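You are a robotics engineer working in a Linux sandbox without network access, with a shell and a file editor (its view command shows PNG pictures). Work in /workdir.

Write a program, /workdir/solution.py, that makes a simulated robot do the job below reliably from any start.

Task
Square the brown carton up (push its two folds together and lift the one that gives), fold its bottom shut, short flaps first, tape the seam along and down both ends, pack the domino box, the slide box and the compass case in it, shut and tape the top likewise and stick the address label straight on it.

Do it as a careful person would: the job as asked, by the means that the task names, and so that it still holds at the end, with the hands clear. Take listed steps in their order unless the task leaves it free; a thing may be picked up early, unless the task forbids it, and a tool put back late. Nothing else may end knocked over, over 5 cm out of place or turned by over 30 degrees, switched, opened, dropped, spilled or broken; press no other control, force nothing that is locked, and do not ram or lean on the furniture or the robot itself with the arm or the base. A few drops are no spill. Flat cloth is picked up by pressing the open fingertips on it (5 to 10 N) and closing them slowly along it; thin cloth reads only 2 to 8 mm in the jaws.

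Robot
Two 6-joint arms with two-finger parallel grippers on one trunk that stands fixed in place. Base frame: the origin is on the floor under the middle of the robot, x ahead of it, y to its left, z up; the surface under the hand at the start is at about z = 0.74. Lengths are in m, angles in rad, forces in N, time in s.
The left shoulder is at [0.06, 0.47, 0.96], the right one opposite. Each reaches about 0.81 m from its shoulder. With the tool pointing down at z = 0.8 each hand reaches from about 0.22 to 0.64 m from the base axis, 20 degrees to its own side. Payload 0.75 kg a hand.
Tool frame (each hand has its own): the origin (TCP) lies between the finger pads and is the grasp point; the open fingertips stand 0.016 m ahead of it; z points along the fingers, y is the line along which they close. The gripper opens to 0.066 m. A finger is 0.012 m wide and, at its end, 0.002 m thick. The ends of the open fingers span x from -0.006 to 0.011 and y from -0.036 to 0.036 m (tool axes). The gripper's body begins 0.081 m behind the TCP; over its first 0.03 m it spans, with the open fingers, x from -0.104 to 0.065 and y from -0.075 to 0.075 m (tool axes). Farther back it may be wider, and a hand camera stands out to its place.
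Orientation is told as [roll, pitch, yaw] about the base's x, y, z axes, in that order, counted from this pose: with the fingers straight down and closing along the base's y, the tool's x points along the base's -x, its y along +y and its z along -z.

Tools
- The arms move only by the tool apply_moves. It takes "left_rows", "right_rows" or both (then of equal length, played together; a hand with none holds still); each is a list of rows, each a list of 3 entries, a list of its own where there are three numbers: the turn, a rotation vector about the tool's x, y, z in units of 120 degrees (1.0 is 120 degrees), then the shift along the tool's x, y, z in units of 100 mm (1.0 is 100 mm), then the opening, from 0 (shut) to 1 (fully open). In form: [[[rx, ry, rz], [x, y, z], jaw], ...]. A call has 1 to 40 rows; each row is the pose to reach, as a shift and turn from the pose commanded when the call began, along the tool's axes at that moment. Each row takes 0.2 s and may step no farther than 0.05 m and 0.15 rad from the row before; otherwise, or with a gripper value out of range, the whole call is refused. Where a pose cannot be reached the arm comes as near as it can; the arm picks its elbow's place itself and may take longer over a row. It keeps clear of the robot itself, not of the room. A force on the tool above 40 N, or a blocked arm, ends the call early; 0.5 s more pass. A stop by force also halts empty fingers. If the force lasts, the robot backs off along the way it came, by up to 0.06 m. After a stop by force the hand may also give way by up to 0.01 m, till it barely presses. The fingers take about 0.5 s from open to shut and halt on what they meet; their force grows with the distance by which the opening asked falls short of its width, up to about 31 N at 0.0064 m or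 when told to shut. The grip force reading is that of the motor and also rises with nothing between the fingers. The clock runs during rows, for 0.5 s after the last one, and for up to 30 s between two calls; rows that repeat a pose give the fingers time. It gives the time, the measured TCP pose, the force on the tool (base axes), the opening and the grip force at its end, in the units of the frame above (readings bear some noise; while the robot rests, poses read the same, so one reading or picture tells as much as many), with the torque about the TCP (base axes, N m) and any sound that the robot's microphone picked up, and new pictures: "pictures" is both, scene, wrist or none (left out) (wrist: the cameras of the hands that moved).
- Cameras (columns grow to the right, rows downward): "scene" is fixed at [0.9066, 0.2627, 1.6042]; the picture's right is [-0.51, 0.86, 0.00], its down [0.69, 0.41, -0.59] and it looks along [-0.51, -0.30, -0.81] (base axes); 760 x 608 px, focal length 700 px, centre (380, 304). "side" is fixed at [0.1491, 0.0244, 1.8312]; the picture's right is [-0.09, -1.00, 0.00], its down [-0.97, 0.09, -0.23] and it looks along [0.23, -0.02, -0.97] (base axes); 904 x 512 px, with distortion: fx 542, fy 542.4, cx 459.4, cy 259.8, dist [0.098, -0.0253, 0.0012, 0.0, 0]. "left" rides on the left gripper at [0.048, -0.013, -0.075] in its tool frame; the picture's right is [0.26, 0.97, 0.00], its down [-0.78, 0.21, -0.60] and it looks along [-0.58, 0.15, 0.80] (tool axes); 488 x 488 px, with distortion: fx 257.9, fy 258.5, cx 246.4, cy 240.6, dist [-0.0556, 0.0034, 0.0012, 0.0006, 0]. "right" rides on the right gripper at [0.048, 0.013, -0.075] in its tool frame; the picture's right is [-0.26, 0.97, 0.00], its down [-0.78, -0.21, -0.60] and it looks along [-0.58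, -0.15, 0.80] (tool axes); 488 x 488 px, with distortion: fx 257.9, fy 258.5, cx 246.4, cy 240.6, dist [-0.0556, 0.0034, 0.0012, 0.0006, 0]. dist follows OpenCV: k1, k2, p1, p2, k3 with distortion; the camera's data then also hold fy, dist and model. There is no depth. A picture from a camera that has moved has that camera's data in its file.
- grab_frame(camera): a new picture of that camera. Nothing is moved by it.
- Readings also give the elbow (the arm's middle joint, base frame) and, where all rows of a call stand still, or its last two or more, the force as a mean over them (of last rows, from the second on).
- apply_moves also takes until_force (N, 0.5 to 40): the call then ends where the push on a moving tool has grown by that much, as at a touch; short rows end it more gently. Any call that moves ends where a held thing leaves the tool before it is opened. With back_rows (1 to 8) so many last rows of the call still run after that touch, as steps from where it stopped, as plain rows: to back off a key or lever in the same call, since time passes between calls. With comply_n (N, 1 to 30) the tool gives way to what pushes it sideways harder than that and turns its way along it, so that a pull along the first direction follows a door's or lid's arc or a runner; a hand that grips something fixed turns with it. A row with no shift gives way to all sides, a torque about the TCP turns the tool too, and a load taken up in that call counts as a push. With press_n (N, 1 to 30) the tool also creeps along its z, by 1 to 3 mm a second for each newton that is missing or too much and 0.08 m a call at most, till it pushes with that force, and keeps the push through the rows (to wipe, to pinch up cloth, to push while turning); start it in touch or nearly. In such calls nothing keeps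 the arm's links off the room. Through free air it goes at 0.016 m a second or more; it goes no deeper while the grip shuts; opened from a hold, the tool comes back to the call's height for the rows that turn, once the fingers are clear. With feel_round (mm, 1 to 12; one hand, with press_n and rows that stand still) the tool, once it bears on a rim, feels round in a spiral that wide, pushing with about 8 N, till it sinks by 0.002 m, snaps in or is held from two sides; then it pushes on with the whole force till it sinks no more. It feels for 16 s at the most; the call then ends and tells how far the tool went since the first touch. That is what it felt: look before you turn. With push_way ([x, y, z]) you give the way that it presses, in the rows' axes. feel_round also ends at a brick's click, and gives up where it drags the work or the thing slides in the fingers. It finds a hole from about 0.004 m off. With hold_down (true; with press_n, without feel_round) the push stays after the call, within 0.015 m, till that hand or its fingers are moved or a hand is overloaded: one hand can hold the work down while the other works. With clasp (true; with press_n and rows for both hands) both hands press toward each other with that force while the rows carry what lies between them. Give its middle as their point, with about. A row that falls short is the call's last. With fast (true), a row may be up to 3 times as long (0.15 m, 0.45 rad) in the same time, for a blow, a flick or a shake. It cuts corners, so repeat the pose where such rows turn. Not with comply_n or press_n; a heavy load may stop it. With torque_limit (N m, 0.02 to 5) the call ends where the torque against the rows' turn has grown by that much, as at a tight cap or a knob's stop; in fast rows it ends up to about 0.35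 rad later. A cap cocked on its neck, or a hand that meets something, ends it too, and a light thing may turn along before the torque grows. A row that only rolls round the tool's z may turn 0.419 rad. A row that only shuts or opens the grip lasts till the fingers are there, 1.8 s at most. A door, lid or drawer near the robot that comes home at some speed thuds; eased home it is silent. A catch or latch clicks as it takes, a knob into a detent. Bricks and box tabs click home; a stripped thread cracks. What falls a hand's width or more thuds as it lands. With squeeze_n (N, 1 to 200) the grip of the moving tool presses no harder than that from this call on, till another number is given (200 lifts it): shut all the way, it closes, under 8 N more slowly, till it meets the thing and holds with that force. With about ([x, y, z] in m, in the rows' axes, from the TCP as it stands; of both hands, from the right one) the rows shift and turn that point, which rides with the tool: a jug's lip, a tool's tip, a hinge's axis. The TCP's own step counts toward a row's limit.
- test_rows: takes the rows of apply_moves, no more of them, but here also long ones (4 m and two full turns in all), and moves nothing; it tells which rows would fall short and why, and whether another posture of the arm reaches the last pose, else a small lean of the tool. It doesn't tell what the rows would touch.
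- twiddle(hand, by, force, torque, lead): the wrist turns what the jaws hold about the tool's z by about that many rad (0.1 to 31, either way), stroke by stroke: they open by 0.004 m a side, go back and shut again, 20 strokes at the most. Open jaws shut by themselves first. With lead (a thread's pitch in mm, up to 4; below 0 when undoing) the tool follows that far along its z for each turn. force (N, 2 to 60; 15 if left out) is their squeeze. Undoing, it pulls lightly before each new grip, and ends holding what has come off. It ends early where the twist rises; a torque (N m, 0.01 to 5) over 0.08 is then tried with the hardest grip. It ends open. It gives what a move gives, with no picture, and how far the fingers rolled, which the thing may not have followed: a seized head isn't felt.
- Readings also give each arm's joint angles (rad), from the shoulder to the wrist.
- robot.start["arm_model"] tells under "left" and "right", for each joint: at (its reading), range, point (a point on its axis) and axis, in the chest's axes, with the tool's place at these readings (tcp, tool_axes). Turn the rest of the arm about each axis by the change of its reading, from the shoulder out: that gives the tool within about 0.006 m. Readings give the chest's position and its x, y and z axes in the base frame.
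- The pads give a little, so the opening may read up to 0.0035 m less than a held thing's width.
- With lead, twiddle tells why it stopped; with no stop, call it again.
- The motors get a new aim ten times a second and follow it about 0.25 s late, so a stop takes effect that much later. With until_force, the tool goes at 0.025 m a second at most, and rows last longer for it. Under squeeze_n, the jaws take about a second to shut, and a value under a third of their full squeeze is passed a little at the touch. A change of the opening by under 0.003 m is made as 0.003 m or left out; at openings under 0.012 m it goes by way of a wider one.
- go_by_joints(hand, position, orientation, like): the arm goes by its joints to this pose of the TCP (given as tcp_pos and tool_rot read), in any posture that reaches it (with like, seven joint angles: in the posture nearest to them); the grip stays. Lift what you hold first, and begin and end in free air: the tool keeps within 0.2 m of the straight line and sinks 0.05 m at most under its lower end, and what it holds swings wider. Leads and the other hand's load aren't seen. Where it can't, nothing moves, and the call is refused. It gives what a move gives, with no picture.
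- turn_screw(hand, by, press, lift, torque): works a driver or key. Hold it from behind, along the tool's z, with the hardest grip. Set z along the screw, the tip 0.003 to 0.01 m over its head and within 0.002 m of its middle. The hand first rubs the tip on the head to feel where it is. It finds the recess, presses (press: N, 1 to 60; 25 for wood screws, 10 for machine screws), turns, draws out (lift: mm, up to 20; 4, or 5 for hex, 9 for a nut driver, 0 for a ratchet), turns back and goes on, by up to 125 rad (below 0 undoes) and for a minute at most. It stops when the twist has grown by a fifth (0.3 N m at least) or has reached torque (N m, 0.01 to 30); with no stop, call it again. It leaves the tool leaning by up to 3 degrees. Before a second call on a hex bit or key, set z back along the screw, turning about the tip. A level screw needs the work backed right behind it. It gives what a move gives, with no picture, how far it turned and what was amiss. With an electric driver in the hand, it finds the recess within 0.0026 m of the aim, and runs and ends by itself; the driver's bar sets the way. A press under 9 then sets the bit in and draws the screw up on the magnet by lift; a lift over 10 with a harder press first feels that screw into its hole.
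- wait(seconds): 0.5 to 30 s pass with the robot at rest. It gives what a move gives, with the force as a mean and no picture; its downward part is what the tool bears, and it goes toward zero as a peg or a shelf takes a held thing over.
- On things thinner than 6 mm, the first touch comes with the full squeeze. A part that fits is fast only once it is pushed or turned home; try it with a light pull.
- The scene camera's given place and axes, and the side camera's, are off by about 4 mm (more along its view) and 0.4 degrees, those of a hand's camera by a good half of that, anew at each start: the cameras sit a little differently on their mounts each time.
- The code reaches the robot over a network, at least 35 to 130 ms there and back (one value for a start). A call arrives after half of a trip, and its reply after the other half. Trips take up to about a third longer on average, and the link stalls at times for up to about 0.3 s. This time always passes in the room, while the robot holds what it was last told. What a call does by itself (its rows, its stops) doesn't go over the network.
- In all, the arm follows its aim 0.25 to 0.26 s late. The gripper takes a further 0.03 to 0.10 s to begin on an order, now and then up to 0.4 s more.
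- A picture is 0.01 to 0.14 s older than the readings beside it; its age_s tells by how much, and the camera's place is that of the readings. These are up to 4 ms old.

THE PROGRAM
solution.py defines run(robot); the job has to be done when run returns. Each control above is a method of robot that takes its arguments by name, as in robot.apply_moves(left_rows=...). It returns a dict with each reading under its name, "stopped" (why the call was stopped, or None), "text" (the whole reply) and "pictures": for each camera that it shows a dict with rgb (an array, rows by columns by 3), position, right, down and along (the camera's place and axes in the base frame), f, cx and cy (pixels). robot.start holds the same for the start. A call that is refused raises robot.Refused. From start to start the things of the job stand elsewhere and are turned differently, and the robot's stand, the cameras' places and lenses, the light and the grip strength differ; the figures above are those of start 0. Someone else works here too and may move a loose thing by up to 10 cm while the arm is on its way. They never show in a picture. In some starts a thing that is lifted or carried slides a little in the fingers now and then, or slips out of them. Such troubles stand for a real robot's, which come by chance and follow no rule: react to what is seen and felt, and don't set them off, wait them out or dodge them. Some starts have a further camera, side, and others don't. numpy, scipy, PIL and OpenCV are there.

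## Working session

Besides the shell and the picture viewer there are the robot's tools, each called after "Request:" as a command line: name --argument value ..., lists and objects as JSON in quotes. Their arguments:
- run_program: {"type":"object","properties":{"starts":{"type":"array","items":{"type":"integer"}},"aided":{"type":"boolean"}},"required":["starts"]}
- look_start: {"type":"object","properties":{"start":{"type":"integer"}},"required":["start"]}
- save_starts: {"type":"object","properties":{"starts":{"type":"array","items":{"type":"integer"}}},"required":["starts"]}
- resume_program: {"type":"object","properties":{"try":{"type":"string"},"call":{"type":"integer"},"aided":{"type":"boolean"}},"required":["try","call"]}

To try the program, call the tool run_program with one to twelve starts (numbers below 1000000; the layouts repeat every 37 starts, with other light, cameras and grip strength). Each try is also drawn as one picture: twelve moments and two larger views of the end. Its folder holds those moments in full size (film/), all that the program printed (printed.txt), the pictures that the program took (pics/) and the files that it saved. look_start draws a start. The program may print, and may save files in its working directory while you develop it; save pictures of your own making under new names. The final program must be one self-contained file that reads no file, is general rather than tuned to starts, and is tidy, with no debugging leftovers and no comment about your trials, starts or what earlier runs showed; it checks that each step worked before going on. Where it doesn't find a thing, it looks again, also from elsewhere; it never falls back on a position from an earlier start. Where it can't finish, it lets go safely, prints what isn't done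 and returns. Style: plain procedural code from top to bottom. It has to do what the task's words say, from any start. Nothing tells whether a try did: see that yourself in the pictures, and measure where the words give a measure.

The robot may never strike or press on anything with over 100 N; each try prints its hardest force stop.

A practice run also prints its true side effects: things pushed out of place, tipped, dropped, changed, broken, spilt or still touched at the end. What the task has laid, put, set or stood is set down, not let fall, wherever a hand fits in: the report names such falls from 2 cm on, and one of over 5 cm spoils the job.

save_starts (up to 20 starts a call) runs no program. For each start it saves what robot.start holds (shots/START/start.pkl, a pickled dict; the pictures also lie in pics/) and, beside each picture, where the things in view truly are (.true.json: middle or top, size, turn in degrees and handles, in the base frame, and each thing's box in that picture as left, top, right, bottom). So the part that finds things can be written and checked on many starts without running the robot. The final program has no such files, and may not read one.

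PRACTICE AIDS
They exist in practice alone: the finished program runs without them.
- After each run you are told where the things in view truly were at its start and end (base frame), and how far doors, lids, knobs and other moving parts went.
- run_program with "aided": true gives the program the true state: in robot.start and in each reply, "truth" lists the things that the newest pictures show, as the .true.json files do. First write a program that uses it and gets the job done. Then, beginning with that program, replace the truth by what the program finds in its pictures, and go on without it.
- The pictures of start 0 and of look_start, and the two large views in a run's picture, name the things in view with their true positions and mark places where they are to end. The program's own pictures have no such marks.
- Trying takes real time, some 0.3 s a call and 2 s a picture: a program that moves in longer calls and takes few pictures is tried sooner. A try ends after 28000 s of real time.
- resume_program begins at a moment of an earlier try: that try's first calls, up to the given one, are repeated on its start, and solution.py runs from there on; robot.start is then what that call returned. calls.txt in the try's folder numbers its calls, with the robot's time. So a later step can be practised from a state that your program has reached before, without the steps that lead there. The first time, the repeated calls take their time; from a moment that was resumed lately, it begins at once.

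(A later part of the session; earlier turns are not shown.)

```bash
cd /workdir/dev; ls; wc -l p*.py; cat p9_job.py
```

```text
build.py
calres.pkl
dev_rt.py
dry.py
dryall.sh
ed.py
go.sh
h1.py
lg.sh
mont.py
off.py
old
p1_base.py
p2_see.py
p2t_things.py
p3_plan.py
p4_start.py
p5_carton.py
p6_room.py
p7_fold.py
p8_tape.py
p9_job.py
pm.sh
sim.py
x1.py
x40.py
x41.py
x42.py
x43.py
x50.py
xc.py
xq.py
xs.py
   340 p1_base.py
   376 p2_see.py
   119 p2t_things.py
   163 p3_plan.py
   143 p4_start.py
   135 p5_carton.py
   246 p6_room.py
   345 p7_fold.py
   319 p8_tape.py
   232 p9_job.py
  2418 total


# ---------------------------------------------------- packing and labelling

def in_carton(name):
    """Look down into the open carton for the colour of a box."""
    middle, hand = S['carton'][:3, 3], hand_for(S['rest'][name][:3, 3])
    enter(hand, [[camera_on(hand, middle + [0, -SIGN[hand] * y, 0.33], middle, rot(Z, a) @ X)] for y in (0.02, 0.07) for a in range(0, 360, 45)],
          obstacles(), 1, 0.02)
    (v,), points = look(hand), apply(deck(), lattice((-0.065, 0.065), (-0.1, 0.1), -0.055, 40))
    share = np.mean(LIDS[name](sample(cv2.GaussianBlur(v['rgb'], (0, 0), 1.5), project(v, points))) & ~behind_arms(v, points))
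    log('  IN', name, round(share, 2))  # DEV
    keep('in', pack_views([v]))  # DEV
    return share > 0.04


def pack_box(name):
    across, along, foot, tilt = STOWAGE[name]

    def prepare():
        T = deck() @ pose([across, along, 0], rot(X, tilt))
        T[2, 3] = foot + BOXES[name][0][2]
        T = T @ box_grasp(name, 0.043 - across, 28)
        return [enter(hand, [[shifted(T, (0.95 - foot) * Z), T]], obstacles(['carton']), None, 0.015)]

    glance()
    clear_zone(site_zone())
    park(HANDS[hand_for(S['place'][name][:3, 3]) == 'left'])
    hand = take_box(name, lambda T: plan_packing(name, T))
    ((above, T),) = meet_carton(prepare, (1,) + (4,) * 8)
    settle(**{hand: above})
    check_box(hand)
    for height in (0.08, 0.03, 0):
        move(**{hand: shifted(T, height * Z)}, step=0.012)
        settle(**{hand: shifted(T, height * Z)}, tries=1)
    peek(name)  # DEV
    unload(hand)
    release(hand, 1)
    move(**{hand: above}, step=0.02)
    peek(name)  # DEV
    check(in_carton(name), 'the %s is not in the carton' % name)
    S['done'].append(name)


def pack():
    for name in STOWAGE:
        if name not in S['done']:
            if off_site():
                turn_carton(SITE, ALONG)
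            pack_box(name)
    park()


def pinching(F, x, z, pitch, roll):
    """Tool pose that holds the label by its front end; F has its x along the label."""
    return F @ tip([x, 0, z], frame(rot(Y, pitch) @ X, roll * Z))


def see_label(roll):
    """Where the fingers hold the label (along, across, turn, droop), or None if it isn't between them."""
    T, views = tool('left'), look(*fixed_cameras(), 'left')

    def held(x):
        return (T @ inv(planar(*x[:3], 0) @ pinching(np.eye(4), 0, 0, -np.degrees(x[3]), roll)) @ pose(R=rot(Z, -90)))[None]

    grasp, _, counts = refine(views, held, silhouette(KINDS['label'][1][:1]), [-0.034, 0, 0, 0.1], [0.006, 0.006, 0.15, 0.1], [20, 12, 8, 5, 3])
    t = true_pose('label'); H = held(grasp)[0]  # DEV
    log('  LABEL', np.round(grasp * [1000, 1000, 57.3, 57.3], 1), ' '.join('%d/%d' % tuple(c) for c in counts), *([np.round(1000 * (H[:3, 3] - t['centre'] - off())), round(np.degrees(yaw_of(H)) - t['yaw'], 1)] if t else []))  # DEV
    keep('label', pack_views(views))  # DEV
    return grasp if is_seen(counts) else None


def take_label():
    """Pinch the end of the label that stands out of the feeder and pull it off."""
    def plan(T):
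        F, blocks, options = T @ pose(R=rot(Z, 90)), obstacles(['label']), []
        for start, aside in ((-0.08, 0), (-0.068, 22), (-0.068, -22)):
            stages = ((start, 0, 0), (-0.034, 0, 0), (-0.05, 0.003, 0), (-0.08, 0.01, aside / 2), (-0.12, 0.03, aside), (-0.12, 0.08, aside))
            paths = [[pinching(F @ pose(R=rot(Z, a)), x, z, 25, roll) for x, z, a in stages] for roll in (1, -1)]
            options.append(choose('left', paths, blocks, 0.3))
        return max(options, key=lambda option: min(option[0], 0.1))

    for _ in range(3):
        path = approach('left', 'label', plan, 0.3)
        roll = np.sign(path[0][2, 1])
        settle(left=path[0])
        move(left=path[1], step=0.006)
        settle(0.001, left=path[1])
        grip(left=0, rest=5)
        move(left=path[2:5], step=0.004)
        move(left=path[5], step=0.015)
        if see_label(roll) is not None:
            S['roll'] = roll
            note_held('left', 'label', np.array([[0.002, 0, z, 0.033] for z in (0.04, 0.065)]))
            return
        grip(left=0.3)
    raise Failed('the label does not come off its feeder')


def stick_label():
    """Lay the label beside the seam and along it, far end first, and press it on."""
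    def spot():
        return deck() @ pose([0.038, 0, 0.002], rot(Z, -90))

    def laying(along=-0.034, across=0.0, turned=0.0, droop=0.0):
        reach = LABEL[1] - along
        arc = [pinching(spot() @ planar(LABEL[1] - reach * np.cos(a), across, turned, reach * np.sin(a)), 0, 0, pitch, roll)
               for a, pitch in zip(np.radians([43, 30, 20, 11]), (35, 33, 31, 30))]
        return [shifted(arc[0], 0.035 * Z), shifted(arc[0], 0.008 * Z)] + arc

    park('right')
    if 'left' not in S['held']:
        check('label' in S['place'], 'the label is not in its feeder')
        turn_for_taping()
        take_label()
    roll = S['roll']
    mark('label')  # DEV
    meet_carton(lambda: [enter('left', [laying()], obstacles(['carton']), None)], (1,) + (1,) * 8)
    grasp = see_label(roll)
    check(grasp is not None, 'the label has slipped out of the hand')
    path = laying(*grasp)
    unload('left')
    move(left=path[:2], step=0.01)
    settle(0.001, left=path[1])
    move(left=path[2:], step=0.004)
    peek('label')  # DEV
    P = spot()
    dab = enter('right', [[P @ tip([0.036, 0, z], frame(rot(X, lean) @ -Z, roll * X)) for z in (0.03, 0)]
                          for lean in (20, 35) for roll in (1, -1)], obstacles(['carton']), 0)[1]
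    move(right=dab, step=0.006)
    push(right=-6 * Z)
    grip(left=0.1)
    move(left=shifted(aimed('left'), 0.002 * Z - 0.02 * P[:3, 0]), step=0.003)
    move(left=shifted(aimed('left'), 0.04 * Z - 0.03 * P[:3, 0]), step=0.006)
    park('left')
    for x, y in [(x, y) for x in (-0.011, -0.061) for y in (0, 0.022, -0.022)]:
        T = shifted(dab, P[:3, :3] @ [x, y, -0.001])
        move(right=[shifted(aimed('right'), 0.012 * Z), shifted(T, 0.012 * Z)], jaws={'right': 0.42}, forces={'right': np.zeros(3)}, step=0.012)
        move(right=T, forces={'right': -6 * Z}, rows=4)
    move(right=shifted(aimed('right'), 0.05 * Z), forces={'right': np.zeros(3)}, step=0.01)
    find_carton((1,) + (1,) * 8)
    peek('label')  # DEV


def tidy_up():
    """Put the tape gun back where it belongs."""
    glance()
    home, gun = S['home'], S['place']['tape gun']
    if np.any(np.greater(gap(home, gun), [0.025, 0.3])):
        zone = np.vstack([thing_balls('tape gun', between(gun, home, t), 0.012) for t in (0.5, 1)])
        shift = next((d for d in np.arange(0, 0.1, 0.01) if cdist([SITE + [0, d]], zone[:, :2]).min() > 0.165), 0.1)
        if shift > 0:
            turn_carton(SITE + [0, shift], TURNED)
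        if gap(home, gun)[0] < 0.18:
            shift_gun(home)
        else:
            S['berth'] = home
            take_gun()
            put_gun()
        check(np.all(np.less(gap(home, S['place']['tape gun']), [0.035, 0.42])), 'the tape gun is not back in its place')
    park()


# ----------------------------------------------------------------- the job

def back_off(hand):
    """Take a hand a little away from what it touches, by the way that has the most room."""
    T, blocks, other = aimed(hand), obstacles(), other_arm(hand)
    ways = [-T[:3, 2], Z - T[:3, 2], Z] + [rot(Z, a) @ X + up * Z for a in range(0, 360, 45) for up in (0.2, 1)]
    paths = [follow(hand, [shifted(T, d * unit(way + 1e-6)) for d in (0.015, 0.035, 0.06)]) for way in ways]
    path = max((path for path in paths if path), default=None,
               key=lambda path: sum(min(clearance(hand, q, blocks, None, other), 0.02) for q in path))
    if path:
        move(**{hand: fk(hand, path[-1])}, step=0.01)


def let_go():
    """Ease off, take the hands away from what they touch and put back what they carry."""
    for hand in HANDS:
        resync(hand)
        if width(hand) < 0.012 and S['held'].get(hand) != 'label':
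            unload(hand)
    for hand in free_hands():
        release(hand, min(1, width(hand) / 0.066 + 0.3))
    for hand in [*S['load'], *free_hands()]:
        back_off(hand)
    for hand in free_hands():
        park(hand)
    for hand, name in list(S['held'].items()):
        if name == 'tape gun':
            put_gun()
        elif name in BOXES:
            put_box(hand, S['rest'][name])


def take_stock():
    """Look anew at the carton, and at the other things: any of them may have been dropped or moved."""
    shapes, standing = [S['shape']], abs(S['carton'][2, 2]) > 0.9
    for angles in ((0, 0, 0, 0), (0, 0, 70, 0), (27, 27, 90, 90), (53, 53, 90, 90), (90, 90, 90, 90)) if standing else ():
        shapes.append(S['shape'].copy())
        shapes[-1][upper_flaps() - 3] = np.radians(angles)
    find_carton((8,) + (6,) * 8, S['guesses'] + [(S['carton'], shape) for shape in shapes[1:]], standing)
    for name in [name for name in S['rest'] if name != 'label' and name not in S['done']]:
        if name in BOXES and name not in S['place'] and S['carton'][2, 2] < -0.9 and in_carton(name):
            S['done'].append(name)
        else:
            park()
            middle = S['place'].get(name, S['rest'][name])[:2, 3]
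            find_thing(name, look(*fixed_cameras(), *HANDS), [(middle, 0.1), (middle, 0.25), (SITE, 0.3)])


def persist(step):
    """Do a step; after a mishap let go, look at how things are and go on from there."""
    S['guesses'] = []
    for attempt in range(6):
        try:
            if attempt:
                let_go()
            if attempt and 'home' in S:
                take_stock()
            return step()
        except Failed as trouble:
            print('Trouble:', trouble)
            log('TROUBLE', attempt, str(trouble)[:90], '@', ' '.join('%s:%d' % (f.name, f.lineno) for f in traceback.extract_tb(trouble.__traceback__)[1:] if f.name not in ('check', 'play', 'move', 'swing')), '#%d' % S['n']); look(*fixed_cameras()); show('carton', 'box', 'gun', 'case', 'address')  # DEV
    raise Failed('too many mishaps')


STEPS = [('finding the carton', learn_arms), ('finding the other things', find_things), ('making room', make_room),
         ('squaring the carton', square_up), ('standing it up', stand_up), ('folding its bottom', shut_flaps),
         ('turning it', turn_for_taping), ('taping its bottom', tape_seam), ('turning it over', turn_over), ('packing', pack),
         ('folding its top', shut_flaps), ('turning it again', turn_for_taping), ('taping its top', tape_seam),
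         ('labelling', stick_label), ('putting the tape gun back', tidy_up)]
```

```bash
cd /workdir/dev; cat p6_room.py
```

```text
# ------------------------------------------------------------- making room

# Where the carton is worked on: on its flaps' edges with its bottom up, and on its bottom.
STAND, SITE = np.array([0.378, -0.02]), np.array([0.364, -0.015])
ALONG, TURNED = np.radians(90), np.radians(157)
FOLD = (LENGTH + BREADTH) / 2
GUN_GRASP = pose([-0.058, -0.017, -0.008], DOWN @ rot(Z, 180))
# Where each box goes in the carton: across it, along it, the height of its foot and its tilt in degrees.
STOWAGE = {'domino box': (0.003, -0.033, 0.762, -8), 'slide box': (0.015, 0.033, 0.762, 8), 'compass case': (0.02, 0, 0.788, 0)}
SQUEEZE = {'domino box': 19, 'slide box': 19, 'compass case': 13}


def gun_grasps(gun):
    """Ways to the gun's handle, and on along the arc on which it swings down against the hand."""
    paths = []
    for yaw in (0, -5, 5, -10, 10):
        T = gun @ pose(GUN_GRASP[:3, 3], rot(Z, yaw) @ GUN_GRASP[:3, :3])
        arc = [shifted(T, 0.2 * np.sin(a) * Z + 0.2 * (1 - np.cos(a)) * T[:3, 0]) for a in np.radians([0, 15, 30, 45, 58])]
        paths.append([shifted(T, 0.08 * Z)] + arc)
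    return paths


def plan_gun(gun, count=6):
    blocks = obstacles(['tape gun', 'table'])
    options = [choose('right', [path[:count]], blocks, 0.8) for path in gun_grasps(gun)]
    return max(options, key=lambda option: min(option[0], 0.1))


def box_grasp(name, along, lean):
    """Tool pose in a box's frame, with the fingers down its long sides."""
    return tip([along, 0, BOXES[name][0][2] - 0.014], rot(Y, -lean) @ DOWN)


def plan_packing(name, T):
    options = [(plan_box(name, T, [box_grasp(name, 0.043 - STOWAGE[name][0], lean)]), lean) for lean in (28, 22, 34)]
    return max(options, key=lambda option: min(option[0][0], 0.15))[0]


def plan_box(name, T, grasps):
    blocks = obstacles([name])
    paths = [[shifted(T @ pose(R=rot(Z, half)) @ G, d * Z) for d in (0.06, 0)] for G in grasps for half in (0, 180)]
    return choose(hand_for(T[:3, 3]), paths, blocks, 1)


def handiness(name, T):
    """The mark for taking a thing from this place while the carton stands at its site."""
    carton = S['things']['carton']
    if name == 'tape gun':
        S['things']['carton'] = ([planar(*SITE, TURNED)], [np.array([0.12, 0.085, 0.2])])
        mark = plan_gun(T)[0]
    else:
        S['things']['carton'] = ([planar(*SITE, ALONG)], [np.array([0.125, 0.09, 0.18])])
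        mark = plan_packing(name, T)[0]
    S['things']['carton'] = carton
    return mark


def balls_over(T, half, radius):
    """Balls that cover the footprint of a block."""
    spans = [np.linspace(-h, h, int(h / radius) + 2) for h in half[:2]]
    points = apply(T, np.stack(np.meshgrid(*spans, [0]), -1).reshape(-1, 3))
    return np.c_[points[:, :2], np.full((len(points), 2), [TABLE + 0.015, radius])]


def thing_balls(name, T, radius):
    return np.vstack([balls_over(T @ P, half, radius) for P, half in KINDS[name][2]])


def room_of(name, T, zone):
    """Distance of a thing in some pose from a zone that is given as balls."""
    blocks = np.array([T @ P for P, _ in KINDS[name][2]]), np.array([half for _, half in KINDS[name][2]])
    return distances(zone[:, :3], zone[:, 3], blocks).min()


def site():
    return SITE if S['carton'][2, 2] < -0.5 else STAND


def off_site():
    return gap(deck(), planar(*site(), 0, deck()[2, 3]))[0] > 0.025 or abs(yaw_of(deck())) > 0.17


def site_zone():
    return np.vstack([[*place, TABLE + 0.025, 0.156] for place in (STAND, SITE)] + [balls_over(planar(*STAND, ALONG), [0.13, 0.078], 0.012)])


def free_places(name, zone, ignore=()):
    """Poses for a thing on the part of the table that is in use, outside the zone and clear of the other things; the nearest first."""
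    now, gun = S['place'][name], name == 'tape gun'
    others = [thing_balls(n, T, 0.008 if 'tape gun' in (n, name) else 0.02) for n, T in S['place'].items() if n not in (name, *ignore)]
    zone, inset = np.vstack([zone, *others]), 0.055 if gun else 0.0
    (near, right), (_, left) = S['table']
    places = [(x, y) for x in np.arange(0.36 if gun else np.clip(near + 0.025, 0.27, SITE[0] - 0.045), 0.6, 0.015)
              for y in np.arange((left if now[1, 3] > 0 else -right) - inset, 0.12, -0.012) * np.sign(now[1, 3])]
    for x, y in sorted(places, key=lambda p: np.hypot(*(p - now[:2, 3])) + (not right + 0.02 < p[1] < left - 0.02)):
        for yaw in (0,) if gun else (0, 0.5, -0.5, 1, -1, 1.5):
            T = planar(x, y, yaw_of(now) + yaw, now[2, 3])
            if room_of(name, T, zone) > 0.006 and handiness(name, T) > 0.072:
                yield T


def note_held(hand, name, balls):
    S['rest'][name], S['held'][hand], S['load'][hand] = S['place'].pop(name), name, balls
    if name != 'label':
        del S['things'][name]


def unload(hand):
    for key in ('held', 'load', 'point', 'weight'):
        S[key].pop(hand, None)


def take_box(name, plan):
    """Grasp a box and lift it; gives the hand."""
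    hand, half = hand_for(S['place'][name][:3, 3]), BOXES[name][0]
    above, T = approach(hand, name, plan, 1)
    for goal, step in ((shifted(T, 0.022 * Z), 0.015), (T, 0.008)):
        move(**{hand: goal}, step=step)
        settle(**{hand: goal}, tries=2)
    squeeze(hand, SQUEEZE[name])
    log('  GRIP', name, width(hand), LINK['last'][hand + '_gripper_force'])  # DEV
    check(holds(hand, 2 * half[1]), 'the %s is not between the fingers' % name)
    S['box grasp'] = inv(S['place'][name]) @ T
    note_held(hand, name, np.c_[apply(inv(S['box grasp']), np.outer(np.linspace(-1, 1, 5), X * (half[0] - 0.02))), [0.033] * 5])
    move(**{hand: above}, step=0.012)
    return hand


def check_box(hand):
    name = S['held'][hand]
    check(holds(hand, 2 * BOXES[name][0][1]), 'the %s has slipped out of the hand' % name)


def put_box(hand, goal):
    """Set the box in the hand down on the table."""
    name = S['held'][hand]
    check_box(hand)
    paths = [[shifted(goal @ pose(R=rot(Z, a)) @ S['box grasp'], d * Z) for d in (0.06, 0.002)] for a in (0, 180)]
    _, q, path = choose(hand, paths, obstacles(), 0.85, first=-1)
    check(q is not None, 'the %s can not be put down' % name)
    travel(hand, q[0], None, 0.012)
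    move(**{hand: path[1]}, step=0.01)
    settle(**{hand: path[1]}, tries=1)
    unload(hand)
    note_thing(name, goal)
    release(hand, 1)
    move(**{hand: path[0]}, step=0.015)
    find_thing(name, look(*fixed_cameras(), hand), [(goal[:2, 3], 0.05), (goal[:2, 3], 0.3)])


def holds(hand, size):
    return abs(width(hand) - size + 0.0015) < 0.007


def shift_box(name, goal):
    grasps = [box_grasp(name, along * (BOXES[name][0][0] - 0.018), lean) for along in (0, 1, -1) for lean in (0, 20, 40, -20)]

    def plan(T):
        options = [(plan_box(name, T, [G]), plan_box(name, goal, [G])[0], G) for G in grasps]
        return max(options, key=lambda o: min(o[0][0], o[1], 0.25) - abs(o[2][0, 3]))[0]

    put_box(take_box(name, plan), goal)


def shift_gun(goal):
    """Slide the gun over the table by its handle."""
    above, T = approach('right', 'tape gun', lambda gun: plan_gun(gun, 2), 0.8)
    move(right=T, step=0.015)
    settle(right=T)
    grip(right=0, rest=5)
    check(holds('right', 0.022), 'the tape gun can not be grasped')
    end = min((goal @ pose(GUN_GRASP[:3, 3], rot(Z, yaw) @ GUN_GRASP[:3, :3]) for yaw in range(-20, 21, 5)),
              key=lambda E: gap(E, goal @ GUN_GRASP)[1] + (10 if follow('right', [E]) is None else 0))
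    move(right=end, step=0.01)
    note_thing('tape gun', goal)
    S['berth'] = goal
    grip(right=0.8)
    move(right=shifted(end, 0.08 * Z), step=0.02)
    find_thing('tape gun', look(*fixed_cameras(), 'right'), [(goal[:2, 3], 0.1)])


def flat_place():
    return planar(*S['carton'][:2, 3], yaw_of(S['carton']))


def flat_zone(start, goal):
    """Balls over all the room that sliding and squaring the flat carton takes."""
    balls = [balls_over(between(start, goal, t), [FOLD - 0.008, HEIGHT / 2 + FLAP - 0.008], 0.012) for t in (0.3, 0.65, 1)]
    balls.append(balls_over(goal @ pose([slide_of(goal) - BREADTH / 2, 0, 0]), [LENGTH / 2, HEIGHT / 2 + FLAP - 0.008], 0.012))
    for hand, T, (_, opening) in zip(HANDS, at_folds(goal, 2, 0, 0.008), fold_jaws(2)):
        q = min(postures(hand, T), key=lambda q: -q[4])
        centres, radii = arm_balls(hand, q, opening)
        balls.append(np.c_[centres, radii + 0.002])
    return np.vstack(balls)


def choose_flat_site():
    """Where to square the carton with the least to be moved out of the way, and the zone to be clear."""
    start, options = flat_place(), []
    for x, y, yaw in [(x, y, yaw) for x, yaw in ((0.458, -90), (0.47, -90), (0.455, -82), (0.44, -82)) for y in np.arange(-0.08, 0.1, 0.01)]:
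        goal = planar(x, y, np.radians(yaw))
        zone = flat_zone(start, goal)
        rooms = {name: room_of(name, T, zone) for name, T in S['place'].items()}
        cost = sum({'label': 9, 'tape gun': 2}.get(name, 1) for name, room in rooms.items() if room < 0)
        cost += sum(300 * max(0, 0.008 - room_of('label', S['place']['label'], z)) for z in (zone, flat_zone(goal, goal)))
        cost += 5 * abs(y - 0.04) + 5 * abs(x - 0.458) + 0.02 * abs(yaw + 90)
        options.append((cost, goal, zone))
    return min(options, key=lambda option: option[0])[1:]


def astray(name, zone):
    return name in S['place'] and (room_of(name, S['place'][name], zone) < 0 or handiness(name, S['place'][name]) < 0.055)


def plan_clearing(zone, keep_off):
    """New places for those of the boxes and the gun that are in a zone, hard to take or in the gun's way."""
    start = dict(S['place'])
    gun = start['tape gun']
    for goal in free_places('tape gun', np.vstack([zone, keep_off]), ['compass case']) if astray('tape gun', zone) else [gun]:
        track = np.vstack([zone] + [thing_balls('tape gun', between(gun, goal, t), 0.008) for t in (0.15, 0.5, 1) if goal is not gun])
        note_thing('tape gun', goal)
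        goals = {}
        for name in ('compass case', 'slide box', 'domino box'):
            if astray(name, track):
                goals[name] = next(free_places(name, np.vstack([track, keep_off])), None)
                if goals[name] is not None:
                    note_thing(name, goals[name])
        for name, T in start.items():
            note_thing(name, T)
        if all(T is not None for T in goals.values()):
            return goals if goal is gun else {**goals, 'tape gun': goal}
    raise Failed('there is no room to put things aside')


def clear_zone(zone, keep_off=np.zeros((0, 4))):
    for name, goal in plan_clearing(zone, keep_off).items():
        log('  SHIFT', name, S['place'][name][:2, 3].round(3), goal[:2, 3].round(3))  # DEV
        shift_box(name, goal) if name in BOXES else shift_gun(goal)


def make_room():
    S['flat site'], zone = choose_flat_site()
    log('site', S['flat site'][:2, 3], np.degrees(yaw_of(S['flat site'])))  # DEV
    clear_zone(np.vstack([zone, site_zone()]), balls_over(flat_place(), [FOLD, HEIGHT / 2 + FLAP], 0.012))
```

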